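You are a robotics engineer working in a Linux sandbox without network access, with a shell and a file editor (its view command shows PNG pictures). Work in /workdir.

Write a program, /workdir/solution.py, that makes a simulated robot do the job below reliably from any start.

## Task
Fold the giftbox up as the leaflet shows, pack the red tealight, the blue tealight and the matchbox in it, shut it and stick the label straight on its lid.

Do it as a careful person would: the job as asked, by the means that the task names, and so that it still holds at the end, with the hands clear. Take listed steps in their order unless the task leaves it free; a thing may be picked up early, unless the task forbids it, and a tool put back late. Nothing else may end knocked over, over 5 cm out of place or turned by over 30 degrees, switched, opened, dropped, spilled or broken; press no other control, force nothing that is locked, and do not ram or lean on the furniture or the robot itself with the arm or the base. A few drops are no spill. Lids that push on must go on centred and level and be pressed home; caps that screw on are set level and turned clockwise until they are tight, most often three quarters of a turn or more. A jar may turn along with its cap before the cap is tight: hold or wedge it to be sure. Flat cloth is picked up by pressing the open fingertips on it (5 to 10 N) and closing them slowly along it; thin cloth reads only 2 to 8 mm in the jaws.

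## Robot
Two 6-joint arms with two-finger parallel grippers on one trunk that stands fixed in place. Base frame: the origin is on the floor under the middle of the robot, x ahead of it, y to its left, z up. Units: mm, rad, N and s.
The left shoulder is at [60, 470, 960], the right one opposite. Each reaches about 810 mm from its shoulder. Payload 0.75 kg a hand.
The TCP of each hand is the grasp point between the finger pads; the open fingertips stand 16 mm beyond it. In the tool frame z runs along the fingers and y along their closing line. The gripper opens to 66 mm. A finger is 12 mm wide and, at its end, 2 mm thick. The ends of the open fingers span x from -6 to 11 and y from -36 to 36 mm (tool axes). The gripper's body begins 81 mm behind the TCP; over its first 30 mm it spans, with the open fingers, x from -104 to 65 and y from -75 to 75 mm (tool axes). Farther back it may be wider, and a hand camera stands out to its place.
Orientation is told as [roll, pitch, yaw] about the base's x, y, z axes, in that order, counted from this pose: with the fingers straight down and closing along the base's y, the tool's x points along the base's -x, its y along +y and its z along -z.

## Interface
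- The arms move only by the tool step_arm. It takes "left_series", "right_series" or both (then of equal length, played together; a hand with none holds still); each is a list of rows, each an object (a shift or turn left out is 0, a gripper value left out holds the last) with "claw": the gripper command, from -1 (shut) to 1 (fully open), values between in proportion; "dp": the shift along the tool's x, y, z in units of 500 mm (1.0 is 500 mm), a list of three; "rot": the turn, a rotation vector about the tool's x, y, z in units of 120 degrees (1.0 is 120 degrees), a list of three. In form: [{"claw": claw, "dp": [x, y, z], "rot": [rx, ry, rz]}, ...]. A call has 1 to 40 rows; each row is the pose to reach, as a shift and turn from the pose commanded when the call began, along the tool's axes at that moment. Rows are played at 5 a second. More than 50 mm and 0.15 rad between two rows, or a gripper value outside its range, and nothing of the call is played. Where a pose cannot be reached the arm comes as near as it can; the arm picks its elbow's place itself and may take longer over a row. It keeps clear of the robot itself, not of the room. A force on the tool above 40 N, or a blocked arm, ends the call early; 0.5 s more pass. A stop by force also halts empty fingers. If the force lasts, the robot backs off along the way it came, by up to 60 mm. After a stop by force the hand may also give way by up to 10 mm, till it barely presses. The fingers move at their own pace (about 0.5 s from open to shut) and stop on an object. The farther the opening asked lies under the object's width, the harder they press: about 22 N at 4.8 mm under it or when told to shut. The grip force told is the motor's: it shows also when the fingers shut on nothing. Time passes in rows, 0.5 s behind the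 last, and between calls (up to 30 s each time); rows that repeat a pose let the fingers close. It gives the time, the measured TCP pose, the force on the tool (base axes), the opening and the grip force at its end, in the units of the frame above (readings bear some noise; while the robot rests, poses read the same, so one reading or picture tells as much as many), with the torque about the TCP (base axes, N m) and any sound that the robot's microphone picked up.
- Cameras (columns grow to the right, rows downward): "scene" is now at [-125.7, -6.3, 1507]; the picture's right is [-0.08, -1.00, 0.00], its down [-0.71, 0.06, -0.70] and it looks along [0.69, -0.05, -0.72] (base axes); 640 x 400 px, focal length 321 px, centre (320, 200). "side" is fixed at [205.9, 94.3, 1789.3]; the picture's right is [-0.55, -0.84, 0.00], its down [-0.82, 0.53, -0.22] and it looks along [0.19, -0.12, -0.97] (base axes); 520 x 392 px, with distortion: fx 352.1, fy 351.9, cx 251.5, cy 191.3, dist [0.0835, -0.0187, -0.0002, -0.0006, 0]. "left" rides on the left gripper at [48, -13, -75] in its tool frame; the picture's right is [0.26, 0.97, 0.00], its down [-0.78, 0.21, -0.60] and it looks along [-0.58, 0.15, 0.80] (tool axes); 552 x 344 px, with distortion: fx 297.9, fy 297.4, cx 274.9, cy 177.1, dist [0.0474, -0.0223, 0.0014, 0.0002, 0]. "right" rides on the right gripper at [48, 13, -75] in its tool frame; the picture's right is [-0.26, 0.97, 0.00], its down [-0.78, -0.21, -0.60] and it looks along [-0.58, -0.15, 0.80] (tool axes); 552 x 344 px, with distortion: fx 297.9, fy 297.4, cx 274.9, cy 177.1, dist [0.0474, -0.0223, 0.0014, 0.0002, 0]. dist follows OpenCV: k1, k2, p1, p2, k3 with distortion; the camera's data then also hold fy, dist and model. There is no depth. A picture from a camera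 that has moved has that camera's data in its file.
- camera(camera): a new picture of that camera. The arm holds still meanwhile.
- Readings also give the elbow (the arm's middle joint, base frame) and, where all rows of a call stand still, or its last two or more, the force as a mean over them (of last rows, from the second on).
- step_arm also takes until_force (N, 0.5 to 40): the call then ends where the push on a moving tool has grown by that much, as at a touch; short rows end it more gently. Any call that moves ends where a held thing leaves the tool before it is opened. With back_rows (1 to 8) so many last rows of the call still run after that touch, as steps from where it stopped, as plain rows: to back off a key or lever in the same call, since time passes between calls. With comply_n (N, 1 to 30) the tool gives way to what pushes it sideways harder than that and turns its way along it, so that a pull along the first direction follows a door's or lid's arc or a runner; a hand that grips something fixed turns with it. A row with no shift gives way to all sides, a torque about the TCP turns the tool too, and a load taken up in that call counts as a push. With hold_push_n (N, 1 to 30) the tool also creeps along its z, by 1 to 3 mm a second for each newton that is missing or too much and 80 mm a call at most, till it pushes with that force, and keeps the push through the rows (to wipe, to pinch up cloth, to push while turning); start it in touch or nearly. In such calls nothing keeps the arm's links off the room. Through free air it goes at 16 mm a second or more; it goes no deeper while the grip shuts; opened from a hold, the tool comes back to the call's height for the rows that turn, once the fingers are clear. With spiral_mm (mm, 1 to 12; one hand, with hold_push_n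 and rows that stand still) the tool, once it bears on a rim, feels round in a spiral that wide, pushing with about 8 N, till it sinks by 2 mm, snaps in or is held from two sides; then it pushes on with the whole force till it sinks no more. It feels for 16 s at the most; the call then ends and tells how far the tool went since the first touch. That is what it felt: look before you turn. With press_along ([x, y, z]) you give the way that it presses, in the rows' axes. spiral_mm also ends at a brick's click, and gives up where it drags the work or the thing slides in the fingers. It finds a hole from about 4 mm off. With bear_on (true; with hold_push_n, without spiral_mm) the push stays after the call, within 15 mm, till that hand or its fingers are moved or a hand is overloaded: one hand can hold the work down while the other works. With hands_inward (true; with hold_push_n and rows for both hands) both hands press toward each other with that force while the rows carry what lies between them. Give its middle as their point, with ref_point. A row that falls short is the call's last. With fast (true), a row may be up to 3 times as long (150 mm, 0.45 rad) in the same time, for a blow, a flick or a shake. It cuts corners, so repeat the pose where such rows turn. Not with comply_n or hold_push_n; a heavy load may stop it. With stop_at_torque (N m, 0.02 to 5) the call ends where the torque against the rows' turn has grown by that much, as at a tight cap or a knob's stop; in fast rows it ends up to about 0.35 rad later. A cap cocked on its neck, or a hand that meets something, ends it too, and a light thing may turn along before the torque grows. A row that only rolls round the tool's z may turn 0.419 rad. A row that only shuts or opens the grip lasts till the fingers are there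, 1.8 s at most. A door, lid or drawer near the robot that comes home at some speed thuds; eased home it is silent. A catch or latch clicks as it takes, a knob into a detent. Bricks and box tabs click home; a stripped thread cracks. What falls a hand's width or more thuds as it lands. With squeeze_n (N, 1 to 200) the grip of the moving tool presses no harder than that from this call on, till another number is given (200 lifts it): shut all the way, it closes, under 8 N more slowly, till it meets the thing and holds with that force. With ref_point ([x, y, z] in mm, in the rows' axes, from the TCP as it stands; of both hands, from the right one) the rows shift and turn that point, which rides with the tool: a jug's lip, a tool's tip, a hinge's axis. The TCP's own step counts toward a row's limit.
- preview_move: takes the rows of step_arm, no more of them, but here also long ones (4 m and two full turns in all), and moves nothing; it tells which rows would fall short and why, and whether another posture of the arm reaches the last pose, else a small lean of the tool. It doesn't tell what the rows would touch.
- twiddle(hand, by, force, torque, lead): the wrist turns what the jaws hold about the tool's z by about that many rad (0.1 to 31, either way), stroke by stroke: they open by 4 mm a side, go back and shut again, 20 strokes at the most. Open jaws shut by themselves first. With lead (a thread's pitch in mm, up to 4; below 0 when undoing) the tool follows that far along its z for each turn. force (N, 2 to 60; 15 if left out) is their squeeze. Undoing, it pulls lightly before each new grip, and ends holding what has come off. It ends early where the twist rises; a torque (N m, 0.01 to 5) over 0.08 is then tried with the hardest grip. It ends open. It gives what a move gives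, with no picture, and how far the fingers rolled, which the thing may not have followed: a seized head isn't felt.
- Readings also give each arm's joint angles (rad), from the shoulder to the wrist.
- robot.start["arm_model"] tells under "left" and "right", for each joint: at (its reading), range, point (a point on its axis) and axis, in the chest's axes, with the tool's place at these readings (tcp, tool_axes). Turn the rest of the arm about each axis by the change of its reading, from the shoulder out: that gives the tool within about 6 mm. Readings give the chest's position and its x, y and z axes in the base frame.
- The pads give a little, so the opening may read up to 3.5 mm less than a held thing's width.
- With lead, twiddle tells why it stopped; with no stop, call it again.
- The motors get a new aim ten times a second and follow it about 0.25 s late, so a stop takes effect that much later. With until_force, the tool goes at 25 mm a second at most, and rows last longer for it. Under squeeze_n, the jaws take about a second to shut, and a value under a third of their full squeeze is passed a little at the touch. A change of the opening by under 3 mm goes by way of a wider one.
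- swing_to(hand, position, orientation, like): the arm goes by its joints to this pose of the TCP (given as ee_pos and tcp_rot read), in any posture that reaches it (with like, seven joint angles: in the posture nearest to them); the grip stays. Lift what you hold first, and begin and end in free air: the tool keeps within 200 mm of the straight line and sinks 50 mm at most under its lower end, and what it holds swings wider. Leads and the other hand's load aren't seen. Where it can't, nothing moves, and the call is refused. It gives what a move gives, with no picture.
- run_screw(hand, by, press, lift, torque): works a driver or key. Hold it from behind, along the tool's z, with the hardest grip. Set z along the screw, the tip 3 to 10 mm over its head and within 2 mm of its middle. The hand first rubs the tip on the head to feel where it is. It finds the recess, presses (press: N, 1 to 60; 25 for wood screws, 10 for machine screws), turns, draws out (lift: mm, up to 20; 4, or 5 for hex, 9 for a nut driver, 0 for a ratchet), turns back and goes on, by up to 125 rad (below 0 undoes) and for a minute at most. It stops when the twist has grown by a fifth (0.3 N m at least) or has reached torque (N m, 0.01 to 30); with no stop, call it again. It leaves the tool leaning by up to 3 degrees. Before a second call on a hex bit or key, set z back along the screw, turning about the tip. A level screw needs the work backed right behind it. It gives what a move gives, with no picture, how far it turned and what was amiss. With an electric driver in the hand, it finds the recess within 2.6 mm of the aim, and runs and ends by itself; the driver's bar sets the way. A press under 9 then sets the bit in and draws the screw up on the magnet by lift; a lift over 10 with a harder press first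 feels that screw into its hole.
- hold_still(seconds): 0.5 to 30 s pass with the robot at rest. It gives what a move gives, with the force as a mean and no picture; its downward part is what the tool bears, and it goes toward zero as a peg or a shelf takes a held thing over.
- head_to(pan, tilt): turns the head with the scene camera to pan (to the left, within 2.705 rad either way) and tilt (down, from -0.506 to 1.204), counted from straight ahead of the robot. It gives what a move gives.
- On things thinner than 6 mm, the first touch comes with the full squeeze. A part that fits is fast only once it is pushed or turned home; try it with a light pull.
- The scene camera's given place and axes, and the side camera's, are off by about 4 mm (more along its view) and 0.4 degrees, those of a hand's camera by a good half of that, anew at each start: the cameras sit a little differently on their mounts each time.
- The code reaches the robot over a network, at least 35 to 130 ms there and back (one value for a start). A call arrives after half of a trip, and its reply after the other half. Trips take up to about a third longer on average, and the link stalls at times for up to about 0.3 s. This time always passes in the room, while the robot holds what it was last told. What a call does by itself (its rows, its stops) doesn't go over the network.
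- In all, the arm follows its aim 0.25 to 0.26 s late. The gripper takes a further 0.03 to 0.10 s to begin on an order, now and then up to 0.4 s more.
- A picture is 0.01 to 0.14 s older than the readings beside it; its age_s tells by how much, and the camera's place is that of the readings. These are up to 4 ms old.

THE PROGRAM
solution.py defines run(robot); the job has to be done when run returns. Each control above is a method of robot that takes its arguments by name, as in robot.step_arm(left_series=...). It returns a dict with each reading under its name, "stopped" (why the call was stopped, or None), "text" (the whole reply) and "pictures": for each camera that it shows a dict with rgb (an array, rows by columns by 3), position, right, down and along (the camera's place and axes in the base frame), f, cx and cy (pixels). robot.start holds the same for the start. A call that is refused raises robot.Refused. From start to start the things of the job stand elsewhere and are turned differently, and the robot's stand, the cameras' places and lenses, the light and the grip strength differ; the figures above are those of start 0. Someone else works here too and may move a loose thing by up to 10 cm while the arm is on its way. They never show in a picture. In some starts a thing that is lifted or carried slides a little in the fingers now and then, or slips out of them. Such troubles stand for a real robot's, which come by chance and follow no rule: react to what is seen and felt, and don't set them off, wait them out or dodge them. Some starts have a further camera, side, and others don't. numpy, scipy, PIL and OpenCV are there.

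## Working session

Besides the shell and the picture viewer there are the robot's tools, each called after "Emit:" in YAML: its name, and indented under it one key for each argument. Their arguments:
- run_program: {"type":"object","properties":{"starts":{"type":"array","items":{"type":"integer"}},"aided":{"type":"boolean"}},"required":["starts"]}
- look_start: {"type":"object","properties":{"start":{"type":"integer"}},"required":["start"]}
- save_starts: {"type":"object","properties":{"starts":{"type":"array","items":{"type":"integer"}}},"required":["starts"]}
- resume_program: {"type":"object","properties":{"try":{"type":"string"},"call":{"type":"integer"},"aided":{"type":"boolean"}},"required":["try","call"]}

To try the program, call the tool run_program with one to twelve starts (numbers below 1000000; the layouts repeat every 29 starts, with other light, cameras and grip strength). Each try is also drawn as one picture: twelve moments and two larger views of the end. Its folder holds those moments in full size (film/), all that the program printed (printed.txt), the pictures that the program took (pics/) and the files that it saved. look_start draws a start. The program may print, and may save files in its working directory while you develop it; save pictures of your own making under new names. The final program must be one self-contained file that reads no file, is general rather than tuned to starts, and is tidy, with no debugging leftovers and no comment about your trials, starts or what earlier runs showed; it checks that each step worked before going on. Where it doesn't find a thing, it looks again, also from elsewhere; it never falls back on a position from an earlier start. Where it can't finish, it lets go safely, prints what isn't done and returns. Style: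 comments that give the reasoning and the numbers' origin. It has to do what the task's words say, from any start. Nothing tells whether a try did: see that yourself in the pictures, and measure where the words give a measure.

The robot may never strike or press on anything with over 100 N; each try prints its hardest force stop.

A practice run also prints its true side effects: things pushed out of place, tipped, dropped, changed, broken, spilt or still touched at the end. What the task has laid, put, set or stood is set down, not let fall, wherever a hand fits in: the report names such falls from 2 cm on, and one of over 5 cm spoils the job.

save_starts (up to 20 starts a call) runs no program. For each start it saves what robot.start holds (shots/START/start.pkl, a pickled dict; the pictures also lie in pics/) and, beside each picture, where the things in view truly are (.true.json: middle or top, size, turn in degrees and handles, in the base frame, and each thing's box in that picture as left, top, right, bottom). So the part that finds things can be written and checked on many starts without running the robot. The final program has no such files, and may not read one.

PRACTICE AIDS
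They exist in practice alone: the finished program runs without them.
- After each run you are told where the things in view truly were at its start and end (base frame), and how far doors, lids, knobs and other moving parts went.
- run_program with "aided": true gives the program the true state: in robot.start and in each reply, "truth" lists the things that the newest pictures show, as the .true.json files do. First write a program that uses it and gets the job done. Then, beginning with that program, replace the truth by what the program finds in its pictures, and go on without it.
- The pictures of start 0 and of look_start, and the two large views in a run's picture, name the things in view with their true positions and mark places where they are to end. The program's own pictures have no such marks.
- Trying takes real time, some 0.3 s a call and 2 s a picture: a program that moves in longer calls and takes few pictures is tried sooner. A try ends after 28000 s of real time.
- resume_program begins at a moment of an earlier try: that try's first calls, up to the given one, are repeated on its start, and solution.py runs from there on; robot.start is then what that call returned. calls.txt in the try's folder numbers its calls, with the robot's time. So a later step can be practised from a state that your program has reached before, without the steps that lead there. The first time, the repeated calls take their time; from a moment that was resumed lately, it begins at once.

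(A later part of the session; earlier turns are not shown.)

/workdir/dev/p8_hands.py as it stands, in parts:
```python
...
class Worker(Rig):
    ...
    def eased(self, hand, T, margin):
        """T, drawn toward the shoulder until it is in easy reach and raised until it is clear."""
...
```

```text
455 FAR ('top', -1) 100/90 t977 r e[ 0.2  1.  -0.3] F[ 3 -4  0] o66.2 | box off [ 0.3  1.4 -0.5] t0
457 FAR ('top', -1) 99/90 t977 r e[ 0.2  1.  -0.3] F[ 3 -4  0] o66.2 | 
475 FAR ('top', -1) 99/90 ('top', 1) 96/90 t1002 l e[-2.7  1.1  1. ] F[-5 -4  0] o66.0 | 
495 FAR ('top', -1) 99/90 t1030 l e[-0.4  1.2  1. ] F[ 1  0 -3] o65.4 | 
517 FAR ('top', -1) 100/90 ('top', 1) 99/90 t1064 l e[-0.2  0.7 -1.5] F[-1 -5 -1] o65.9 | box off [ 1.5  0.6 -0.9] t0
535 FAR ('top', -1) 100/90 t1111 r e[ 0.3 -0.6 -0.7] F[ 3 -6 -2] o65.8 | Rwing 97
541 FAR ('top', -1) 100/90 t1124 l e[-0.3  0.3 -1.2] F[-1 -5 -2] o65.7 | box off [ 1.6  0.8 -0.7] t0
561 FAR ('top', -1) 101/90 ('top', 1) 97/90 t1171 l e[-0.2 -0.4 -0.6] F[-1 -5 -2] o66.1 | b 88, box off [ 1.7 -0.1 -0.5] t0, lid 2, tuck 71
575 FAR ('top', -1) 101/90 ('top', 1) 98/90 t1212 l e[-0.1  0.4 -0.5] F[-1 -6 -1] o65.9 | Lwing 101, b 92, box off [ 1.7  0.7 -0.3] t0, lid -1
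581 FAR ('top', 1) 97/90 t1221 l e[-0.6  1.8  0.2] F[5 7 2] o62.1 | lid 44
592 FAR ('top', 1) 97/90 t1250 l e[ 1.1  0.6 -0.6] F[-1 -4 -1] o65.8 | box off [ 1.7  0.3 -0.5] t0
598 FAR ('top', -1) 101/90 t1264 r e[-1.  -1.3 -0.7] F[ 3 -5 -1] o65.7 | 
603 FAR ('top', -1) 102/90 t1273 l e[ 0.1 -0.6 -0.9] F[-1 -4  0] o65.8 | box off [ 2.3  0.5 -0.7] t0
DONE 638
n 638 robot 1338 cpu 74 real 2400

start 7: the program ran to its end; ended at 1270 s after 604 calls; force stops 0; side effects: none; picture: runs/099_start7/film.png
truly, at the start (base frame, mm): giftbox middle [289.0, -100.0, 749.0], turned -90.0 degrees; red tealight middle [470.0, 275.0, 759.0], turned 33.0 degrees; giftbox inside top [293.0, -100.0, 750.0], turned -90.0 degrees; blue tealight middle [495.0, 113.0, 759.0], turned 59.0 degrees; matchbox middle [407.0, 113.0, 756.0], turned -24.0 degrees; label middle [343.0, -405.0, 823.0], turned -90.0 degrees; giftbox right back ear middle [357.0, -233.0, 749.0], turned to 0.0 degrees (shut 90.0, open 0.0); giftbox right outer wall middle [289.0, -239.0, 749.0], turned to 0.0 degrees (shut 90.0, open 0.0); giftbox right lid wing middle [428.0, -224.0, 749.0], turned to 0.0 degrees (shut 90.0, open 0.0); giftbox right wall top middle [289.0, -265.0, 749.0], turned to -0.0 degrees (shut 90.0, open 0.0); giftbox right inner wall middle [289.0, -290.0, 749.0], turned to -0.0 degrees (shut 90.0, open 0.0); giftbox back wall middle [359.0, -100.0, 749.0], turned to -0.0 degrees (shut 90.0, open 0.0); green project board middle [354.0, -100.0, 744.0], turned -90.0 degrees; giftbox lid middle [427.0, -100.0, 749.0], turned to -0.0 degrees (shut 90.0, open 0.0); giftbox right front ear middle [221.0, -233.0, 749.0], turned to -0.0 degrees (shut 90.0, open 0.0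); label feeder middle [395.0, -405.0, 785.0], turned -90.0 degrees
truly, at the end (base frame, mm): giftbox middle [378.0, -14.0, 749.0], turned -92.0 degrees; red tealight middle [384.0, 42.0, 761.0], turned 12.0 degrees; giftbox inside top [382.0, -14.0, 750.0], turned -92.0 degrees; blue tealight middle [379.0, -69.0, 761.0], turned 48.0 degrees; matchbox middle [381.0, -13.0, 758.0], turned -4.0 degrees; label middle [344.0, -404.0, 823.0], turned -90.0 degrees; label feeder middle [396.0, -404.0, 785.0], turned -90.0 degrees; giftbox left lid wing middle [438.0, 109.0, 842.0], turned to -0.3 degrees (shut 90.0, open 0.0); giftbox right lid wing middle [412.0, -120.0, 843.0], turned to 97.4 degrees (shut 90.0, open 0.0); giftbox right wall top middle [374.0, -127.0, 796.0], turned to 88.7 degrees (shut 90.0, open 0.0); giftbox left wall top middle [382.0, 100.0, 796.0], turned to 90.4 degrees (shut 90.0, open 0.0); giftbox right outer wall middle [374.0, -130.0, 773.0], turned to 89.4 degrees (shut 90.0, open 0.0); giftbox left outer wall middle [383.0, 102.0, 773.0], turned to 89.4 degrees (shut 90.0, open 0.0); giftbox left front ear middle [356.0, 101.0, 770.0], turned to 89.4 degrees (shut 90.0, open 0.0); giftbox right front ear middle [347.0, -126.0, 770.0], turned to 89.4 degrees (shut 90.0, open 0.0); giftbox right inner wall middle [374.0, -124.0, 773.0], turned to 90.4 degrees (shut 90.0, open 0.0)
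truly, parts that move: giftbox right back ear turns from 90 (shut) to 0 (open) degrees: 0 at the start, -25.1 to 143.3 on the way, 89.3 at the end; giftbox right outer wall turns from 90 (shut) to 0 (open) degrees: 0 at the start, 0 to 90.5 on the way, 89.4 at the end; giftbox right lid wing turns from 90 (shut) to 0 (open) degrees: 0 at the start, 0 to 164 on the way, 97.4 at the end; giftbox right wall top turns from 90 (shut) to 0 (open) degrees: -0 at the start, -0.8 to 90.1 on the way, 88.7 at the end; giftbox right inner wall turns from 90 (shut) to 0 (open) degrees: -0 at the start, -0 to 109.3 on the way, 90.4 at the end; giftbox back wall turns from 90 (shut) to 0 (open) degrees: -0 at the start, -0.2 to 92.2 on the way, 83 at the end; giftbox lid turns from 90 (shut) to 0 (open) degrees: -0 at the start, -2.2 to 8.8 on the way, 3.3 at the end; giftbox right front ear turns from 90 (shut) to 0 (open) degrees: -0 at the start, -21.6 to 149.6 on the way, 89.4 at the end
569 RETRY fold_tuck -1 [29] t1177 l e[-1.2  0.  -0.4] F[-2 -4 -2] o66.1 | 
585 RETRY fold_tuck -1 [31] t1220 l e[-0.7  0.4 -0.8] F[-2 -5 -2] o66.3 | 
601 RETRY fold_tuck -1 [38] t1263 l e[ 0.3  0.3 -0.9] F[-3 -4 -1] o65.7 | 
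UNDONE shutting the box, labelling (the card does not stay folded at ['tuck']) 604
n 604 robot 1270 cpu 73 real 2250

start 11: the program ran to its end; ended at 1434 s after 661 calls; force stops 0; side effects: giftbox label is still touched; picture: runs/099_start11/film.png
truly, at the start (base frame, mm): giftbox middle [335.0, -98.0, 749.0], turned -90.0 degrees; red tealight middle [311.0, 211.0, 759.0], turned -174.0 degrees; giftbox inside top [339.0, -98.0, 750.0], turned -90.0 degrees; blue tealight middle [426.0, 208.0, 759.0], turned 7.0 degrees; matchbox middle [305.0, 282.0, 756.0], turned 179.0 degrees; label middle [391.0, -403.0, 823.0], turned -90.0 degrees; giftbox left inner wall middle [334.0, 93.0, 749.0], turned to -0.0 degrees (shut 90.0, open 0.0); giftbox left wall top middle [334.0, 67.0, 749.0], turned to -0.0 degrees (shut 90.0, open 0.0); giftbox left outer wall middle [334.0, 42.0, 749.0], turned to 0.0 degrees (shut 90.0, open 0.0); giftbox left front ear middle [266.0, 34.0, 749.0], turned to -0.0 degrees (shut 90.0, open 0.0); giftbox left back ear middle [402.0, 35.0, 749.0], turned to 0.0 degrees (shut 90.0, open 0.0); giftbox left lid wing middle [473.0, 27.0, 749.0], turned to 0.0 degrees (shut 90.0, open 0.0); giftbox front wall middle [266.0, -98.0, 749.0], turned to 0.0 degrees (shut 90.0, open 0.0); giftbox back wall middle [404.0, -97.0, 749.0], turned to -0.0 degrees (shut 90.0, open 0.0); green project board middle [400.0, -97.0, 744.0], turned -90.0 degrees; giftbox right outer wall middle [336.0, -237.0, 749.0], turned to 0.0 degrees (shut 90.0, open 0.0)
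truly, at the end (base frame, mm): giftbox middle [426.0, 74.0, 749.0], turned -91.0 degrees; red tealight middle [421.0, 122.0, 761.0], turned 99.0 degrees; giftbox inside top [430.0, 74.0, 750.0], turned -91.0 degrees; blue tealight middle [423.0, 20.0, 761.0], turned -20.0 degrees; matchbox middle [423.0, 72.0, 758.0], turned 1.0 degrees; label middle [359.0, -383.0, 907.0], turned -19.0 degrees; label feeder middle [445.0, -402.0, 785.0], turned -90.0 degrees; giftbox left lid wing middle [427.0, 179.0, 809.0], turned to 100.9 degrees (shut 90.0, open 0.0); giftbox left wall top middle [427.0, 188.0, 796.0], turned to 88.8 degrees (shut 90.0, open 0.0); giftbox left front ear middle [397.0, 188.0, 773.0], turned to 89.3 degrees (shut 90.0, open 0.0); giftbox left outer wall middle [427.0, 190.0, 773.0], turned to 89.4 degrees (shut 90.0, open 0.0); giftbox left inner wall middle [427.0, 185.0, 773.0], turned to 90.3 degrees (shut 90.0, open 0.0); giftbox left back ear middle [454.0, 188.0, 771.0], turned to 89.3 degrees (shut 90.0, open 0.0); giftbox tuck flap middle [381.0, 75.0, 857.0], turned to 5.9 degrees (shut 90.0, open 0.0); giftbox lid middle [436.0, 74.0, 822.0], turned to 57.0 degrees (shut 90.0, open 0.0); giftbox front wall middle [377.0, 75.0, 772.0], turned to 82.7 degrees (shut 90.0, open 0.0)
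truly, parts that move: giftbox left inner wall turns from 90 (shut) to 0 (open) degrees: -0 at the start, -0 to 104.9 on the way, 90.3 at the end; giftbox left wall top turns from 90 (shut) to 0 (open) degrees: -0 at the start, -0 to 98.4 on the way, 88.8 at the end; giftbox left outer wall turns from 90 (shut) to 0 (open) degrees: 0 at the start, 0 to 90.5 on the way, 89.4 at the end; giftbox left front ear turns from 90 (shut) to 0 (open) degrees: -0 at the start, -14.6 to 150.3 on the way, 89.3 at the end; giftbox left back ear turns from 90 (shut) to 0 (open) degrees: 0 at the start, -27.6 to 144.1 on the way, 89.3 at the end; giftbox left lid wing turns from 90 (shut) to 0 (open) degrees: 0 at the start, 0 to 169.2 on the way, 100.9 at the end; giftbox front wall turns from 90 (shut) to 0 (open) degrees: 0 at the start, 0 to 144.6 on the way, 82.7 at the end; giftbox back wall turns from 90 (shut) to 0 (open) degrees: -0 at the start, -0.1 to 92.3 on the way, 88.2 at the end
2] t0
439 FAR ('top', -1) 98/89 ('top', 1) 96/88 t982 r e[ 0.6  0.3 -1.1] F[ 1 -3  1] o65.7 | box off [-0.2 -1.3  0.1] t0
441 FAR ('top', -1) 98/89 ('top', 1) 96/88 t982 r e[ 0.6  0.3 -1.1] F[ 1 -3  1] o65.7 | 
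459 FAR ('top', -1) 98/89 ('top', 1) 97/88 t1011 l e[-0.3 -0.5  0.6] F[-1  0 -2] o66.1 | box off [-0.5 -1.6  0.2] t0
478 FAR ('top', -1) 98/89 t1040 l e[ 0.2  0.5 -4.6] F[-2 -1 -2] o66.1 | box off [-0.5 -1.3  0.2] t0
500 FAR ('top', -1) 99/89 ('top', 1) 98/88 t1072 l e[ 1.   0.3 -1.3] F[-3 -3 -2] o65.7 | box off [1.6 0.8 0.3] t0
517 FAR ('top', -1) 99/89 ('top', 1) 97/88 t1120 r e[-0.7  0.2 -0. ] F[ 3 -4 -1] o66.0 | Rwing 98, b 92, box off [-1.3 -1.1  0.4] t0
523 FAR ('top', -1) 99/89 ('top', 1) 98/88 t1133 l e[-0.5  0.1 -1.4] F[-2 -4 -2] o65.9 | box off [2.6 0.6 0.5] t0
544 FAR ('top', -1) 100/89 ('inner', 1) 92/83 t1183 l e[ 0.8 -0.1 -2.1] F[-2 -5 -2] o65.9 | b 88, box off [ 2.1 -1.1  0.1] t0, tuck 71
556 FAR ('top', -1) 99/89 ('inner', 1) 92/83 t1222 l e[ 0.7  0.4 -1.2] F[-2 -2 -1] o66.0 | Lwing 101, b 92, box off [ 2.9 -0.7  0.3] t0
564 FAR ('inner', 1) 92/83 t1232 l e[-0.5  4.3  2.3] F[7 7 1] o62.4 | box off [-2.1 -0.8  0.3] t0, lid 41
575 FAR ('inner', 1) 92/83 ('wing', 1) 102/110 t1263 l e[ 0.5  0.8 -0.3] F[-1 -2 -1] o65.7 | Rwing 110, box off [ 1.7  0.1 -0.2] t0, lid 76
575 RETRY shut -1 [77] t1263 l e[ 0.5  0.8 -0.3] F[-1 -2 -1] o65.7 | box off [ 1.7  0.1 -0.2] t0
584 FAR lid 48/76 ('inner', 1) 91/83 ('wing', 1) 102/109 t1272 l e[ 1.1 -3.  -3.7] F[ 6  4 -1] o61.7 | 
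595 FAR ('inner', 1) 92/82 ('wing', 1) 102/112 t1301 l e[-1.3 -0.3 -1.1] F[-2 -4  0] o65.9 | Rwing 112, box off [ 2.  -0.8  0.6] t0, lid 77
595 RETRY shut -1 [78] t1301 l e[-1.3 -0.3 -1.1] F[-2 -4  0] o65.9 | box off [ 2.  -0.8  0.6] t0
601 FAR lid 47/77 ('inner', 1) 91/82 ('wing', 1) 102/111 t1307 l e[-0.2 -2.5 -4.4] F[ 7  6 -2] o61.9 | box off [-1.  -1.3  0.8] t0
612 FAR lid 85/77 tuck 87/97 ('inner', 1) 92/82 ('wing', 1) 102/113 t1335 l e[ 0.4 -0.1 -0.7] F[-3 -4 -2] o65.2 | Rwing 113, box off [ 2.3 -1.   0.1] t0, lid 77
618 FAR lid 84/45 tuck 83/71 ('top', -1) 100/89 ('wing', -1) -22/101 ('inner', 1) 91/82 t1350 r e[ 0.2  0.7 -0.8] F[ 2 -3  0] o66.1 | Rwing 98, box off [-2.4 -2.1  0.9] t0, lid 45, tuck 71
623 FAR tuck 84/71 ('top', -1) 100/89 ('wing', -1) 73/101 ('inner', 1) 92/82 ('wing', 1) -18/98 t1360 l e[-1.3  0.6 -0.5] F[-2 -4  0] o65.2 | box off [2.5 0.  0.6] t0
UNDONE labelling (the label is not seen to lie straight in its place) 661
n 661 robot 1434 cpu 76 real 2799

start 17: the program ran to its end; ended at 1362 s after 668 calls; force stops 0; side effects: none; picture: runs/099_start17/film.png
truly, at the start (base frame, mm): giftbox middle [386.0, -76.0, 749.0], turned -90.0 degrees; red tealight middle [395.0, 269.0, 759.0], turned -133.0 degrees; giftbox inside top [390.0, -76.0, 750.0], turned -90.0 degrees; blue tealight middle [290.0, 139.0, 759.0], turned 104.0 degrees; matchbox middle [482.0, 130.0, 756.0], turned 129.0 degrees; label middle [442.0, -380.0, 823.0], turned -90.0 degrees; giftbox right wall top middle [387.0, -241.0, 749.0], turned to -0.0 degrees (shut 90.0, open 0.0); giftbox right outer wall middle [387.0, -215.0, 749.0], turned to 0.0 degrees (shut 90.0, open 0.0); giftbox right inner wall middle [387.0, -266.0, 749.0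], turned to -0.0 degrees (shut 90.0, open 0.0); giftbox right back ear middle [455.0, -208.0, 749.0], turned to 0.0 degrees (shut 90.0, open 0.0); giftbox right front ear middle [319.0, -209.0, 749.0], turned to -0.0 degrees (shut 90.0, open 0.0); label feeder middle [494.0, -380.0, 785.0], turned -90.0 degrees; giftbox right lid wing middle [526.0, -199.0, 749.0], turned to 0.0 degrees (shut 90.0, open 0.0); giftbox back wall middle [456.0, -75.0, 749.0], turned to -0.0 degrees (shut 90.0, open 0.0); green project board middle [451.0, -75.0, 744.0], turned -90.0 degrees; giftbox front wall middle [317.0, -76.0, 749.0], turned to 0.0 degrees (shut 90.0, open 0.0)
truly, at the end (base frame, mm): giftbox middle [395.0, -1.0, 749.0], turned -89.0 degrees; red tealight middle [396.0, 57.0, 761.0], turned 136.0 degrees; giftbox inside top [399.0, -1.0, 750.0], turned -89.0 degrees; blue tealight middle [394.0, -56.0, 761.0], turned 12.0 degrees; matchbox middle [399.0, 0.0, 758.0], turned -6.0 degrees; label middle [396.0, -22.0, 795.0], turned -88.0 degrees; label feeder middle [495.0, -380.0, 785.0], turned -90.0 degrees; giftbox left wall top middle [392.0, 113.0, 796.0], turned to 90.0 degrees (shut 90.0, open 0.0); giftbox left front ear middle [365.0, 112.0, 771.0], turned to 89.4 degrees (shut 90.0, open 0.0); giftbox left outer wall middle [392.0, 115.0, 773.0], turned to 89.4 degrees (shut 90.0, open 0.0); giftbox right wall top middle [397.0, -115.0, 796.0], turned to 87.9 degrees (shut 90.0, open 0.0); giftbox left inner wall middle [392.0, 110.0, 773.0], turned to 89.1 degrees (shut 90.0, open 0.0); giftbox left lid wing middle [391.0, 104.0, 777.0], turned to 99.1 degrees (shut 90.0, open 0.0); giftbox left back ear middle [418.0, 113.0, 770.0], turned to 89.4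 degrees (shut 90.0, open 0.0); giftbox right front ear middle [370.0, -115.0, 771.0], turned to 89.3 degrees (shut 90.0, open 0.0); giftbox right outer wall middle [397.0, -117.0, 773.0], turned to 89.4 degrees (shut 90.0, open 0.0)
truly, parts that move: giftbox right wall top turns from 90 (shut) to 0 (open) degrees: -0 at the start, -0.7 to 88.6 on the way, 87.9 at the end; giftbox right outer wall turns from 90 (shut) to 0 (open) degrees: 0 at the start, -0.1 to 90.5 on the way, 89.4 at the end; giftbox right inner wall turns from 90 (shut) to 0 (open) degrees: -0 at the start, -0 to 109.1 on the way, 91.2 at the end; giftbox right back ear turns from 90 (shut) to 0 (open) degrees: 0 at the start, -25.2 to 143.1 on the way, 89.4 at the end; giftbox right front ear turns from 90 (shut) to 0 (open) degrees: -0 at the start, -19.9 to 146.1 on the way, 89.3 at the end; giftbox right lid wing turns from 90 (shut) to 0 (open) degrees: 0 at the start, 0 to 162.9 on the way, 96 at the end; giftbox back wall turns from 90 (shut) to 0 (open) degrees: -0 at the start, -0.1 to 92.2 on the way, 91.4 at the end; giftbox front wall turns from 90 (shut) to 0 (open) degrees: 0 at the start, 0 to 146 on the way, 88.8 at the end
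396 FAR ('top', 1) 94/88 t845 r e[ 1.4 -0.2 -2.2] F[ 2 -4  0] o65.8 | b 88, box off [-1.5 -0.2 -0.1] t0
465 FAR ('top', -1) 97/90 ('top', 1) 94/88 t976 l e[-0.4 -0.2  0.4] F[-2 -3  0] o66.1 | 
473 FAR ('top', -1) 97/90 t986 r e[ 1.1  1.  -1.1] F[ 1 -3 -1] o65.7 | box off [-1.5  0.2  0.3] t0
475 FAR ('top', 1) 95/88 t986 r e[ 1.1  1.  -1.1] F[ 1 -3 -1] o65.7 | box off [-1.8 -0.5  0.3] t0
496 FAR ('top', -1) 97/90 ('top', 1) 95/88 t1015 l e[-2.8  2.2  1.7] F[-7 -3  0] o66.2 | box off [-1.3 -0.7  0.2] t0
517 FAR ('top', -1) 97/90 t1045 l e[ 0.6  1.  -1.1] F[ 0  0 -4] o65.6 | box off [-1.5 -0.9  0.2] t0
540 FAR ('top', -1) 98/90 ('top', 1) 96/88 t1082 l e[ 0.4  1.5 -0.3] F[-4 -3 -1] o65.9 | 
556 FAR ('top', -1) 98/90 ('top', 1) 95/88 t1126 r e[-0.   0.1 -0.3] F[ 1 -3 -1] o65.3 | Rwing 96
562 FAR ('top', -1) 99/90 ('top', 1) 95/88 t1140 l e[ 1.  -0.3 -0.3] F[-3 -3 -1] o66.3 | 
583 FAR ('top', -1) 99/90 ('top', 1) 96/88 t1188 l e[ 1.   2.1 -0.4] F[-2 -4 -1] o66.2 | b 88, lid 2, tuck 72
597 FAR ('top', -1) 99/90 ('top', 1) 96/88 t1229 l e[ 1.4  1.4 -1.3] F[-1 -2  0] o66.0 | Lwing 99, b 92
603 FAR ('top', 1) 96/88 t1237 l e[-1.   4.3  2.2] F[7 7 1] o62.2 | box off [-0.3 -1.4 -0.1] t0, lid 42
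614 FAR ('top', 1) 97/88 t1267 l e[ 0.5  1.9 -0.2] F[-2 -3 -1] o65.7 | 
620 FAR ('top', -1) 98/90 ('top', 1) 94/88 t1281 r e[0.4 1.9 0. ] F[ 1 -4 -1] o65.9 | 
625 FAR ('top', -1) 99/90 ('top', 1) 95/88 t1290 l e[ 0.1  0.1 -1. ] F[-2 -3 -1] o65.7 | 
DONE 668
n 668 robot 1362 cpu 75 real 2479

start 23: the program ran to its end; ended at 1395 s after 648 calls; force stops 0; side effects: none; picture: runs/099_start23/film.png
truly, at the start (base frame, mm): giftbox middle [386.0, -73.0, 749.0], turned -89.0 degrees; red tealight middle [553.0, 127.0, 759.0], turned -39.0 degrees; giftbox inside top [390.0, -73.0, 750.0], turned -89.0 degrees; blue tealight middle [420.0, 311.0, 759.0], turned -123.0 degrees; matchbox middle [592.0, 211.0, 756.0], turned 142.0 degrees; label middle [445.0, -378.0, 823.0], turned -89.0 degrees; giftbox front wall middle [317.0, -74.0, 749.0], turned to 0.0 degrees (shut 90.0, open 0.0); giftbox right front ear middle [321.0, -207.0, 749.0], turned to -0.0 degrees (shut 90.0, open 0.0); giftbox right outer wall middle [388.0, -213.0, 749.0], turned to 0.0 degrees (shut 90.0, open 0.0); giftbox left inner wall middle [384.0, 117.0, 749.0], turned to -0.0 degrees (shut 90.0, open 0.0); giftbox back wall middle [456.0, -72.0, 749.0], turned to -0.0 degrees (shut 90.0, open 0.0); giftbox left wall top middle [384.0, 92.0, 749.0], turned to -0.0 degrees (shut 90.0, open 0.0); giftbox right wall top middle [389.0, -239.0, 749.0], turned to -0.0 degrees (shut 90.0, open 0.0); green project board middle [451.0, -72.0, 744.0], turned -89.0 degrees; giftbox left front ear middle [317.0, 59.0, 749.0], turned to -0.0 degrees (shut 90.0, open 0.0); giftbox left outer wall middle [385.0, 66.0, 749.0], turned to 0.0 degrees (shut 90.0, open 0.0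)
truly, at the end (base frame, mm): giftbox middle [391.0, 10.0, 749.0], turned -90.0 degrees; red tealight middle [393.0, 67.0, 761.0], turned -69.0 degrees; giftbox inside top [395.0, 10.0, 750.0], turned -90.0 degrees; blue tealight middle [392.0, -46.0, 761.0], turned 176.0 degrees; matchbox middle [393.0, 12.0, 758.0], turned 178.0 degrees; label middle [393.0, -10.0, 795.0], turned -90.0 degrees; label feeder middle [498.0, -376.0, 785.0], turned -89.0 degrees; giftbox left wall top middle [391.0, 123.0, 796.0], turned to 90.0 degrees (shut 90.0, open 0.0); giftbox left front ear middle [362.0, 123.0, 773.0], turned to 89.3 degrees (shut 90.0, open 0.0); giftbox left outer wall middle [391.0, 126.0, 773.0], turned to 89.4 degrees (shut 90.0, open 0.0); giftbox left inner wall middle [391.0, 121.0, 773.0], turned to 89.1 degrees (shut 90.0, open 0.0); giftbox left lid wing middle [390.0, 115.0, 777.0], turned to 97.7 degrees (shut 90.0, open 0.0); giftbox left back ear middle [417.0, 123.0, 770.0], turned to 89.4 degrees (shut 90.0, open 0.0); giftbox right wall top middle [390.0, -104.0, 796.0], turned to 94.0 degrees (shut 90.0, open 0.0); giftbox right front ear middle [361.0, -104.0, 773.0], turned to 89.3 degrees (shut 90.0, open 0.0); giftbox right outer wall middle [390.0, -106.0, 773.0], turned to 89.4 degrees (shut 90.0, open 0.0)
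truly, parts that move: giftbox front wall turns from 90 (shut) to 0 (open) degrees: 0 at the start, 0 to 147.4 on the way, 84.1 at the end; giftbox right front ear turns from 90 (shut) to 0 (open) degrees: -0 at the start, -24 to 147.6 on the way, 89.3 at the end; giftbox right outer wall turns from 90 (shut) to 0 (open) degrees: 0 at the start, 0 to 90.5 on the way, 89.4 at the end; giftbox left inner wall turns from 90 (shut) to 0 (open) degrees: -0 at the start, -0 to 104.5 on the way, 89.1 at the end; giftbox back wall turns from 90 (shut) to 0 (open) degrees: -0 at the start, -0.1 to 92.2 on the way, 91.6 at the end; giftbox left wall top turns from 90 (shut) to 0 (open) degrees: -0 at the start, -0 to 99.3 on the way, 90 at the end; giftbox right wall top turns from 90 (shut) to 0 (open) degrees: -0 at the start, -0.7 to 98.8 on the way, 94 at the end; giftbox left front ear turns from 90 (shut) to 0 (open) degrees: -0 at the start, -24 to 146.5 on the way, 89.3 at the end
51 FAR unseen mat 0.69 d[  36.8 -360.1   -2. ] y-52 tilt 0 t89 l e[ 2.2 -3.7  0.3] F[-6 -6  2] o54.1 | 
51 MISHAP set_aside the matchbox has moved t89 l e[ 2.2 -3.7  0.3] F[-6 -6  2] o54.1 | 
54 FAR unseen mat 0.73 d[  36.8 -360.1   -2. ] y-52 tilt 0 t99 l e[-0.   0.7  0.7] F[7 5 0] o66.2 | 
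58 FAR unseen mat 0.76 d[  36.8 -360.1   -2. ] y-52 tilt 0 t112 l e[ 1.6 -3.1  0.5] F[-8 -6  0] o66.2 | 
60 FAR unseen mat 0.78 d[  36.8 -360.1   -2. ] y-52 tilt 0 t114 l e[-1.6  2.7  0.3] F[3 4 0] o66.2 | 
410 FAR ('inner', 1) 91/85 t918 l e[-0.1 -0.6 -1.2] F[-2 -4  0] o65.6 | 
430 FAR ('inner', 1) 92/85 t957 l e[ 0.1  0.7 -0.1] F[-2 -3 -1] o65.5 | Lfear 86, Lout 40, f 90, lid 1
447 FAR ('inner', 1) 93/85 t996 l e[0.3 0.2 0.2] F[-1 -5 -1] o65.6 | 
578 FAR ('top', -1) 97/90 t1258 l e[-0.2  1.  -1.2] F[-2 -4 -2] o65.6 | Lwing 98, b 92
601 FAR ('top', -1) 96/90 t1312 r e[-0.1  0.7 -1.1] F[ 1 -3  0] o65.5 | 
606 FAR ('top', -1) 96/90 t1321 l e[ 0.2  1.9 -1.2] F[-2 -3  0] o65.8 | 
DONE 648
n 648 robot 1395 cpu 77 real 2661

start 2: the program ran to its end; ended at 1377 s after 649 calls; force stops 0; side effects: none; picture: runs/099_start2/film.png
truly, at the start (base frame, mm): giftbox middle [333.0, -27.0, 749.0], turned -90.0 degrees; red tealight middle [400.0, 288.0, 759.0], turned -120.0 degrees; giftbox inside top [337.0, -27.0, 750.0], turned -90.0 degrees; blue tealight middle [547.0, 230.0, 759.0], turned 167.0 degrees; matchbox middle [420.0, 198.0, 756.0], turned -56.0 degrees; label middle [386.0, -332.0, 823.0], turned -90.0 degrees; giftbox right outer wall middle [333.0, -167.0, 749.0], turned to 0.0 degrees (shut 90.0, open 0.0); giftbox back wall middle [402.0, -27.0, 749.0], turned to -0.0 degrees (shut 90.0, open 0.0); giftbox right back ear middle [400.0, -160.0, 749.0], turned to 0.0 degrees (shut 90.0, open 0.0); green project board middle [398.0, -27.0, 744.0], turned -90.0 degrees; giftbox right wall top middle [333.0, -193.0, 749.0], turned to -0.0 degrees (shut 90.0, open 0.0); giftbox front wall middle [263.0, -27.0, 749.0], turned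 to 0.0 degrees (shut 90.0, open 0.0); giftbox right front ear middle [265.0, -160.0, 749.0], turned to -0.0 degrees (shut 90.0, open 0.0); giftbox right inner wall middle [332.0, -218.0, 749.0], turned to -0.0 degrees (shut 90.0, open 0.0); giftbox right lid wing middle [472.0, -152.0, 749.0], turned to 0.0 degrees (shut 90.0, open 0.0); giftbox lid middle [471.0, -28.0, 749.0], turned to -0.0 degrees (shut 90.0, open 0.0)
truly, at the end (base frame, mm): giftbox middle [383.0, 53.0, 749.0], turned -90.0 degrees; red tealight middle [385.0, 111.0, 761.0], turned 164.0 degrees; giftbox inside top [387.0, 53.0, 750.0], turned -90.0 degrees; blue tealight middle [386.0, 0.0, 761.0], turned 122.0 degrees; matchbox middle [390.0, 60.0, 758.0], turned 175.0 degrees; label middle [384.0, 34.0, 795.0], turned -89.0 degrees; label feeder middle [440.0, -331.0, 785.0], turned -90.0 degrees; giftbox left wall top middle [383.0, 167.0, 796.0], turned to 89.7 degrees (shut 90.0, open 0.0); giftbox left front ear middle [354.0, 167.0, 773.0], turned to 89.3 degrees (shut 90.0, open 0.0); giftbox left outer wall middle [383.0, 170.0, 773.0], turned to 89.4 degrees (shut 90.0, open 0.0); giftbox left inner wall middle [383.0, 164.0, 773.0], turned to 89.4 degrees (shut 90.0, open 0.0); giftbox left lid wing middle [382.0, 159.0, 777.0], turned to 96.7 degrees (shut 90.0, open 0.0); giftbox left back ear middle [409.0, 167.0, 770.0], turned to 89.4 degrees (shut 90.0, open 0.0); giftbox right wall top middle [384.0, -60.0, 796.0], turned to 88.5 degrees (shut 90.0, open 0.0); giftbox right front ear middle [354.0, -60.0, 773.0], turned to 89.3 degrees (shut 90.0, open 0.0); giftbox right outer wall middle [384.0, -63.0, 773.0], turned to 89.4 degrees (shut 90.0, open 0.0)
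truly, parts that move: giftbox right outer wall turns from 90 (shut) to 0 (open) degrees: 0 at the start, 0 to 90.5 on the way, 89.4 at the end; giftbox back wall turns from 90 (shut) to 0 (open) degrees: -0 at the start, -0.1 to 152.3 on the way, 91.6 at the end; giftbox right back ear turns from 90 (shut) to 0 (open) degrees: 0 at the start, -27.6 to 142.5 on the way, 89.4 at the end; giftbox right wall top turns from 90 (shut) to 0 (open) degrees: -0 at the start, -0.6 to 98.1 on the way, 88.5 at the end; giftbox front wall turns from 90 (shut) to 0 (open) degrees: 0 at the start, -0.2 to 148.4 on the way, 82.8 at the end; giftbox right front ear turns from 90 (shut) to 0 (open) degrees: -0 at the start, -27 to 144.8 on the way, 89.3 at the end; giftbox right inner wall turns from 90 (shut) to 0 (open) degrees: -0 at the start, -0 to 104.5 on the way, 90.6 at the end; giftbox right lid wing turns from 90 (shut) to 0 (open) degrees: 0 at the start, 0 to 158.7 on the way, 93.9 at the end
384 FAR ('top', 1) 94/88 t841 r e[1.5 1.  0.1] F[ 3 -4 -1] o65.4 | f 87
447 FAR ('top', -1) 97/90 t961 l e[ 0.6  0.4 -1.7] F[-1 -3  0] o66.1 | box off [1.8 0.7 0.2] t0
455 FAR ('top', -1) 97/90 t971 r e[ 0.9  0.5 -1. ] F[ 2 -4  0] o65.8 | 
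457 FAR ('top', -1) 97/90 ('top', 1) 95/88 t971 r e[ 0.9  0.5 -1. ] F[ 2 -4  0] o65.8 | 
476 FAR ('top', -1) 97/90 ('top', 1) 95/88 t999 l e[-1.3  2.9 -0.5] F[-4 -3 -2] o66.3 | box off [ 0.8 -1.3  0.5] t0
494 FAR ('top', -1) 98/90 t1025 l e[-1.   0.4  0.4] F[-1  1 -3] o65.8 | box off [ 0.2 -1.7 -0.1] t0
517 FAR ('top', -1) 98/90 ('top', 1) 95/88 t1062 l e[ 0.2 -0.  -1.3] F[-1 -3  0] o66.1 | box off [ 1.5 -0.3  0.5] t0
533 FAR ('top', -1) 98/90 ('top', 1) 95/88 t1108 r e[-0.2  1.  -0.8] F[ 3 -4  0] o66.1 | Rwing 94
539 FAR ('top', -1) 99/90 ('top', 1) 96/88 t1121 l e[ 0.8 -0.4 -2. ] F[-1 -4 -2] o66.1 | box off [ 1.3 -0.3  0.2] t0
557 FAR ('top', -1) 99/90 ('top', 1) 96/88 t1167 l e[ 0.6  0.4 -0.1] F[-3 -4 -2] o66.1 | box off [ 1.8 -1.  -0.5] t0, lid 9, tuck 32
557 RETRY fold_tuck -1 [28] t1167 l e[ 0.6  0.4 -0.1] F[-3 -4 -2] o66.1 | box off [ 1.8 -1.  -0.5] t0
574 FAR lid 18/10 ('top', -1) 100/90 ('wing', -1) 6/-0 ('top', 1) 96/88 t1211 l e[-1.4  0.3 -2.5] F[-1 -3 -2] o65.7 | b 90, tuck 72
585 FAR ('top', -1) 100/90 ('top', 1) 97/88 t1249 l e[-0.1  0.4 -1.2] F[-2 -3  0] o65.8 | Lwing 97, b 92, box off [ 1.3 -0.2  0.1] t0, lid 7
591 FAR ('top', 1) 96/88 t1258 l e[0.  2.  0.2] F[6 7 0] o62.2 | box off [-0.8 -1.4  0.1] t0, lid 45
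602 FAR ('top', 1) 97/88 t1287 l e[-0.   0.2 -1.2] F[-1 -3 -1] o65.6 | 
608 FAR ('top', -1) 100/90 ('top', 1) 95/88 t1301 r e[-0.5  0.6  1.1] F[ 2 -4  0] o66.1 | 
613 FAR ('top', -1) 101/90 t1309 l e[ 0.2  1.1 -1. ] F[-1 -4  0] o65.6 | 
DONE 649
n 649 robot 1377 cpu 80 real 2508
```

```bash
cd /workdir
cat dev/lg.sh; grep -h "turned\|offset\|MISHAP\|parked" runs/099_start0/log.txt | cut -c1-200
```

```text
#!/bin/bash
# lg.sh run from to
awk -v a=$2 -v b=$3 '{n=$1; if($1=="TEXT"||$1=="STOP")n=$2; if(n>=a&&n<=b)print}' /workdir/runs/$1/log.txt | grep -v " cal \|look: t[0-9]* .*| $" | cut -c1-${4:-175}
9 offset [ 9.3  5.7 -0.1] board [ 288. -380.] [636. 394.] label [-1.  -2.8  0. ] mat 0.73 d[-1.7  0.2  0. ] y-6 red 0.84 d[-1.6  2.4  0. ] blu 0.87 d[-5.6 -1.9 -0.9] t12 r e[ 5.9 -2.8  1. ] F[ 7 -2  5
31 offset [ 9.3  5.7 -0.1] board [ 288. -380.] [636. 394.] label [-0.9 -2.8  0. ] mat 0.74 d[-1.8  0.2  0. ] y-6 red 0.84 d[-1.7  2.4  0. ] blu 0.87 d[-5.6 -2.  -0.9] t48 r e[ 7.  -2.2 -0.4] F[ 3 -5 -
52 offset [ 9.2  5.7 -0.1] board [ 288. -380.] [636. 394.] label [-0.9 -2.8  0. ] mat 0.73 d[-1.7  0.2  0. ] y-6 red 0.84 d[-1.6  2.3  0. ] blu 0.87 d[-5.6 -2.  -0.9] t84 r e[13.6 -7.3  0.9] F[  6 -11
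67 parked red tealight [582. 328.] [15.] 9 t102 l e[-0.3  0.8 -3. ] F[ 1  1 -2] o60.4 | 
84 parked blue tealight [342. 436.] [78.] 6 t133 l e[-0.7 -1.   0.6] F[-1 -1 -3] o59.4 | 
95 turned t167 l e[ 12.8 -20.6  -0. ] F[ 9 -3  6] o0.0 | box off [42.9 46.5 65. ] t1
102 offset [ 9.8  6.2 -0.1] board [ 288. -380.] [636. 394.] label [-1.2 -3.3  0. ] mat 0.73 d[-2.4 -0.2  0. ] y-6 red 0.83 d[-2.3  1.   0. ] blu 0.85 d[-11.5  -4.5   0. ] t182 r e[ -2.4 -15.3   2.6] F
111 turned t202 l e[-16.3 -22.6  -0.2] F[  2 -12   6] o0.0 | box off [23.2 17.6 25. ] t1
118 offset [9.5 5.2 0.4] board [ 288. -380.] [636. 394.] label [-3.7 -2.3  0. ] mat 0.73 d[1.  0.6 0. ] y-6 red 0.84 d[0.6 0.8 0. ] blu 0.85 d[-7.6 -2.6  0. ] t217 r e[ -9.2 -12.2   1.8] F[-8 -9  5] o
128 turned t242 l e[-0.  -0.3  0. ] F[-3  3 -2] o0.2 | box off [ 1.8 -1.4  2. ] t0
135 offset [ 9.4  5.5 -0.4] board [ 288. -380.] [636. 394.] label [ 1.  -2.3  0. ] mat 0.73 d[-4.1  0.7  0. ] y-6 red 0.83 d[-3.7  2.7  0. ] blu 0.85 d[-13.5  -4.1   0. ] t257 r e[ -6.9 -13.6   0.6] F
145 turned t282 l e[-8.1 -3.2 -0.1] F[-4  0  3] o0.1 | 
152 offset [ 9.4  5.7 -0.3] board [ 288. -380.] [636. 394.] label [ 0.1 -2.6  0. ] mat 0.73 d[-3.1  0.4  0. ] y-6 red 0.83 d[-2.9  2.   0. ] blu 0.85 d[-12.4  -4.1   0. ] t297 r e[ -8.4 -12.4   1.5] F
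159 turned t319 l e[-1.2 -2.   0. ] F[-2  3 -3] o0.2 | 
166 offset [ 9.2  6.  -0.2] board [ 288. -380.] [636. 394.] label [-0.2 -3.   0. ] mat 0.73 d[-2.5  0.   0. ] y-6 red 0.84 d[-2.3  1.5  0. ] blu 0.85 d[-11.7  -4.4   0. ] t334 r e[ -8.1 -13.    1. ] F
175 turned t358 l e[-8.8 -3.1  0.1] F[-3  4 -2] o0.0 | 
182 offset [9.6 6.  0.1] board [ 288. -380.] [636. 394.] label [-2.1 -3.   0. ] mat 0.73 d[-1. -0.  0.] y-6 red 0.84 d[-1.1  0.8  0. ] blu 0.85 d[-9.9 -3.8  0. ] t373 r e[ -7.2 -13.1   1.4] F[  0 -14 
191 turned t397 l e[-7.9 -2.6  0. ] F[-6  0  2] o0.0 | 
198 offset [ 9.6  6.1 -0.2] board [ 288. -380.] [636. 394.] label [-0.6 -3.   0. ] mat 0.74 d[-2.8  0.   0. ] y-6 red 0.83 d[-2.6  1.4  0. ] blu 0.85 d[-12.   -4.4   0. ] t412 r e[ -8.1 -12.7   1.2] F
```

View /workdir/runs/099_start0/film.png

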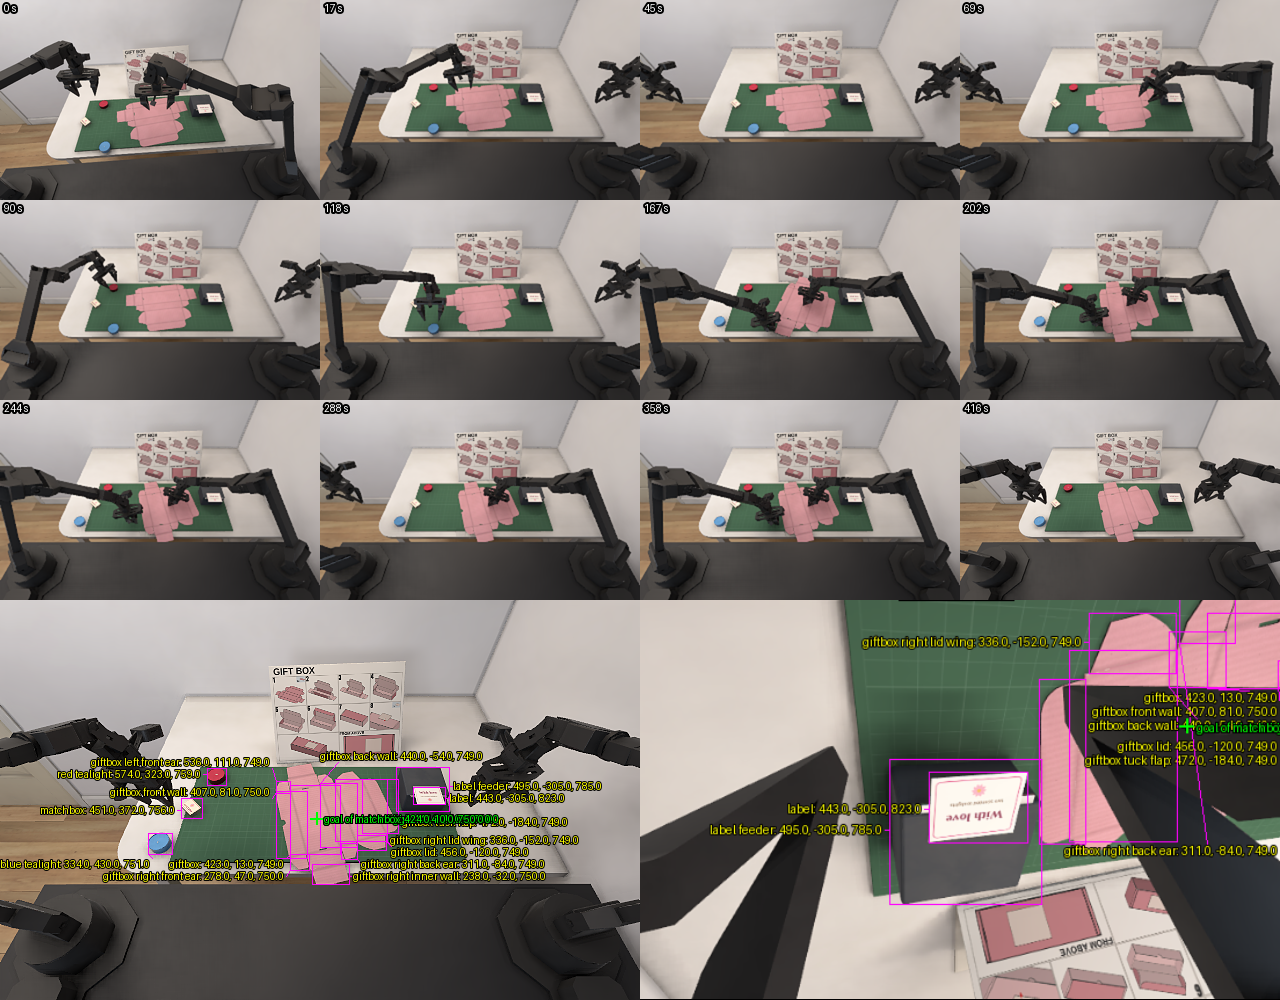

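```bash
cd /workdir; dev/lg.sh 099_start7 548 604 150; echo; for s in 28 18 2 25 8 24 11 17 23; do echo == $s; awk '/wing held/{f=1} f&&/pinched|turned|opened|tuck held/&&!/r e/{print} /wing held/{n++} n==2{exit}' runs/099_start$s/log.txt | cut -c1-150; done
```

```text
549 look:  t1130 l e[0.3 0.8 0.1] F[-3 -5 -1] o65.8 | 
558 pinched t1142 l e[0.8 0.9 1.1] F[2 2 4] o0.9 | 
559 turned t1146 l e[ 1.6 -1.3  0.3] F[-1  0  3] o0.9 | lid -0, tuck 70
560 opened t1148 l e[1.2 0.9 3.7] F[2 1 3] o50.4 | tuck 51
562 tuck held t1164 l e[ 7.1  4.2 16.1] F[-3 -3 11] o51.7 | tuck 59
569 look:  t1177 l e[-1.2  0.  -0.4] F[-2 -4 -2] o66.1 | lid 2, tuck 33
569 RETRY fold_tuck -1 [29] t1177 l e[-1.2  0.  -0.4] F[-2 -4 -2] o66.1 | 
574 pinched t1185 l e[-0.  -0.1 -0.4] F[4 2 0] o0.8 | tuck 30
575 turned t1188 l e[ 0.4 -2.  -0.3] F[1 0 2] o0.8 | tuck 70
576 opened t1190 l e[ 0.6 -0.7  2.2] F[-1  0  4] o50.7 | tuck 52
578 tuck held t1206 l e[ 8.1  3.2 16.5] F[-3 -3 11] o51.6 | tuck 60
585 look:  t1220 l e[-0.7  0.4 -0.8] F[-2 -5 -2] o66.3 | lid 5, tuck 34
585 RETRY fold_tuck -1 [31] t1220 l e[-0.7  0.4 -0.8] F[-2 -5 -2] o66.3 | 
590 pinched t1228 l e[-0.2  0.7  3.1] F[4 2 1] o0.0 | tuck 58
591 turned t1231 l e[0.4 0.1 2.2] F[0 0 4] o0.0 | tuck 81
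592 opened t1233 l e[-0.3  0.3 -1.3] F[1 1 2] o49.6 | tuck 40
594 tuck held t1249 l e[ 1.4  1.3 -0.7] F[-2 -1  2] o49.6 | 
601 look:  t1263 l e[ 0.3  0.3 -0.9] F[-3 -4 -1] o65.7 | b 83
601 RETRY fold_tuck -1 [38] t1263 l e[ 0.3  0.3 -0.9] F[-3 -4 -1] o65.7 | 

== 28
594 pinched t1225 l e[0.  0.2 0.3] F[ 0 -1  0] o0.9 | box off [ 1.7  0.4 -0. ] t0, lid -1
595 turned t1229 l e[ 0.8  0.1 -0.5] F[ 1 -1  3] o1.0 | box off [ 1.7  0.4 -1. ] t0, tuck 70
596 opened t1231 l e[0.7 2.8 1.4] F[1 1 4] o50.5 | box off [ 1.7  0.4 -1. ] t0, lid 8, tuck 52
598 tuck held t1247 l e[3.2 2.2 5. ] F[-1 -1  5] o50.4 | box off [ 1.8  1.4 -1. ] t0, lid 21, tuck 42
612 pinched t1271 l e[-0.8 -0.7 -0.3] F[0 0 0] o0.0 | box off [ 1.7 -0.3 -0.5] t0, tuck 34
613 turned t1274 l e[ 0.5 -0.   2.3] F[0 0 6] o0.0 | box off [ 1.7  0.7 -0.5] t0, tuck 77
614 opened t1276 l e[-1.5 -0.1  1. ] F[1 1 1] o50.5 | box off [ 1.7  0.7 -0.5] t0, tuck 69
616 tuck held t1292 l e[1.  1.  1.5] F[-1 -2  3] o50.6 | box off [ 1.7  0.7 -0.5] t0
== 18
555 pinched t1154 l e[-0.5 -0.9  0.5] F[-2 -3  2] o0.8 | box off [ 1.7  0.2 -0.5] t0, lid 0
556 turned t1158 l e[ 0.2 -1.2  0.3] F[-1  0  3] o0.8 | box off [ 1.7  0.2 -0.5] t0, tuck 70
557 opened t1160 l e[-0.3  1.7  2.9] F[2 1 4] o50.6 | box off [ 1.7  0.2 -0.5] t0, lid 8, tuck 51
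559 tuck held t1176 l e[4.1 3.1 5.6] F[-2 -1  4] o50.5 | box off [ 1.7  0.2 -0.5] t0, lid 20, tuck 42
573 pinched t1200 l e[-0.5  0.2  0.5] F[ 3  1 -1] o0.0 | box off [ 1.3 -0.  -0.4] t0
574 turned t1203 l e[-0.3  0.6  2.2] F[-1 -2  4] o0.0 | box off [ 1.3 -0.  -0.4] t0, tuck 76
575 opened t1205 l e[-0.6  0.4  1. ] F[2 0 2] o50.4 | box off [ 1.3 -0.  -0.4] t0, tuck 67
577 tuck held t1221 l e[ 4.  -0.2  4.4] F[-2 -3  5] o51.0 | box off [ 1.3  1.  -0.4] t0, tuck 119
== 2
546 pinched t1132 l e[ 0.4 -1.1 -1.1] F[1 0 0] o0.8 | box off [ 1.3 -0.3  0.2] t0, lid -0
547 turned t1136 l e[ 1.2 -1.8 -0.4] F[ 2 -1  3] o0.8 | box off [ 1.3 -0.3 -0.8] t0, tuck 69
548 opened t1138 l e[-0.7  0.5  1.6] F[0 0 4] o50.1 | box off [ 1.3 -0.3 -0.8] t0, tuck 52
550 tuck held t1154 l e[3.1 0.6 3.9] F[-2 -1  4] o50.0 | box off [ 1.3 -0.3 -0.8] t0, lid 22, tuck 41
563 pinched t1176 l e[ 0.1 -0.4 -0.1] F[1 0 0] o0.0 | tuck 34
564 turned t1179 l e[ 0.3 -1.3  0.4] F[ 0 -1  4] o0.0 | box off [ 1.8 -1.  -0.5] t0, tuck 79
565 opened t1181 l e[-1.4 -0.3 -0.7] F[0 1 2] o50.8 | box off [ 1.8 -1.  -0.5] t0, tuck 70
567 tuck held t1197 l e[ 3.  -0.9  2.2] F[-2 -2  5] o50.7 | 
== 25
553 pinched t1146 l e[ 0.3 -0.5  0.5] F[2 2 0] o1.1 | box off [ 1.2 -0.1  0.4] t0, lid -1
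554 turned t1150 l e[ 1.4 -0.4  0.1] F[-1 -1  3] o1.1 | box off [ 1.2 -0.1 -0.6] t0, tuck 70
555 opened t1152 l e[1.7 2.  2.9] F[0 0 4] o50.3 | box off [ 1.2 -0.1 -0.6] t0, tuck 52
557 tuck held t1168 l e[2.4 3.  7.1] F[-3 -2  7] o50.6 | box off [ 1.2 -0.1 -0.6] t0, tuck 116
== 8
514 pinched t1122 l e[ 0.2 -0.1 -0.3] F[3 2 0] o0.8 | Rin 87, Rout 91, Rtop 92, box off [ 2.  -0.1  0.2] t0, lid 0
515 turned t1127 l e[ 0.8 -1.5 -0.3] F[-1 -2  3] o0.8 | box off [ 2.1  0.9 -0.8] t0, tuck 69
516 opened t1129 l e[0.5 0.7 1.9] F[2 1 4] o50.7 | box off [ 2.1  0.9 -0.8] t0, tuck 52
518 tuck held t1145 l e[4.5 2.8 9.6] F[-4 -2  8] o51.3 | box off [ 2.2  1.9 -0.8] t0, lid 6, tuck 118
== 24
550 pinched t1136 l e[-0.2  0.4  1.4] F[4 5 2] o0.8 | box off [ 1.6  0.8 -0.7] t0
551 turned t1140 l e[ 0.7 -1.7 -0.1] F[ 0 -1  3] o0.8 | box off [ 1.6  0.8 -0.7] t0, lid -0, tuck 71
552 opened t1142 l e[0.  0.7 1.8] F[1 1 4] o50.7 | box off [ 1.6  0.8 -0.7] t0, lid 8, tuck 53
554 tuck held t1158 l e[2.1 3.8 7.1] F[-3 -2  6] o50.4 | box off [ 1.6  0.8 -0.7] t0, lid 3, tuck 119
== 11
533 pinched t1147 l e[ 0.7 -0.5  0.6] F[-1 -1  1] o1.1 | Rin 84, Rtop 97, box off [2.6 0.6 0.5] t0, lid 0
534 turned t1152 l e[ 1.1 -0.5 -0. ] F[ 1 -1  3] o1.1 | box off [ 2.6  1.6 -0.5] t0, tuck 70
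535 opened t1154 l e[0.9 0.7 2.7] F[0 0 4] o50.6 | box off [ 2.6  1.6 -0.5] t0, tuck 53
537 tuck held t1170 l e[1.6 3.1 5.1] F[-3 -2  5] o51.0 | box off [ 2.6  1.6 -0.5] t0, tuck 120
== 17
572 pinched t1153 l e[ 0.6 -0.7  0.1] F[-5 -4  0] o0.5 | lid -0
573 turned t1157 l e[ 0.4 -2.1 -0.4] F[1 0 4] o0.6 | tuck 69
574 opened t1159 l e[0.9 0.5 3.4] F[1 0 3] o50.5 | lid 8, tuck 51
576 tuck held t1175 l e[2.2 4.3 6. ] F[-4 -2  6] o50.5 | tuck 122
== 23
553 pinched t1182 l e[0.5 0.3 0.7] F[4 2 0] o0.7 | box off [ 1.4  0.3 -0.6] t0
554 turned t1187 l e[ 1.  -1.4 -0.2] F[ 1 -1  3] o0.7 | box off [ 1.4  1.3 -0.6] t0, lid -0, tuck 70
555 opened t1189 l e[0.9 0.5 1.7] F[1 1 4] o50.1 | box off [ 1.4  1.3 -0.6] t0, lid 8, tuck 52
557 tuck held t1205 l e[3.6 1.  3.7] F[-3 -2  5] o50.3 | box off [ 1.4  1.3 -0.6] t0, tuck 121
```

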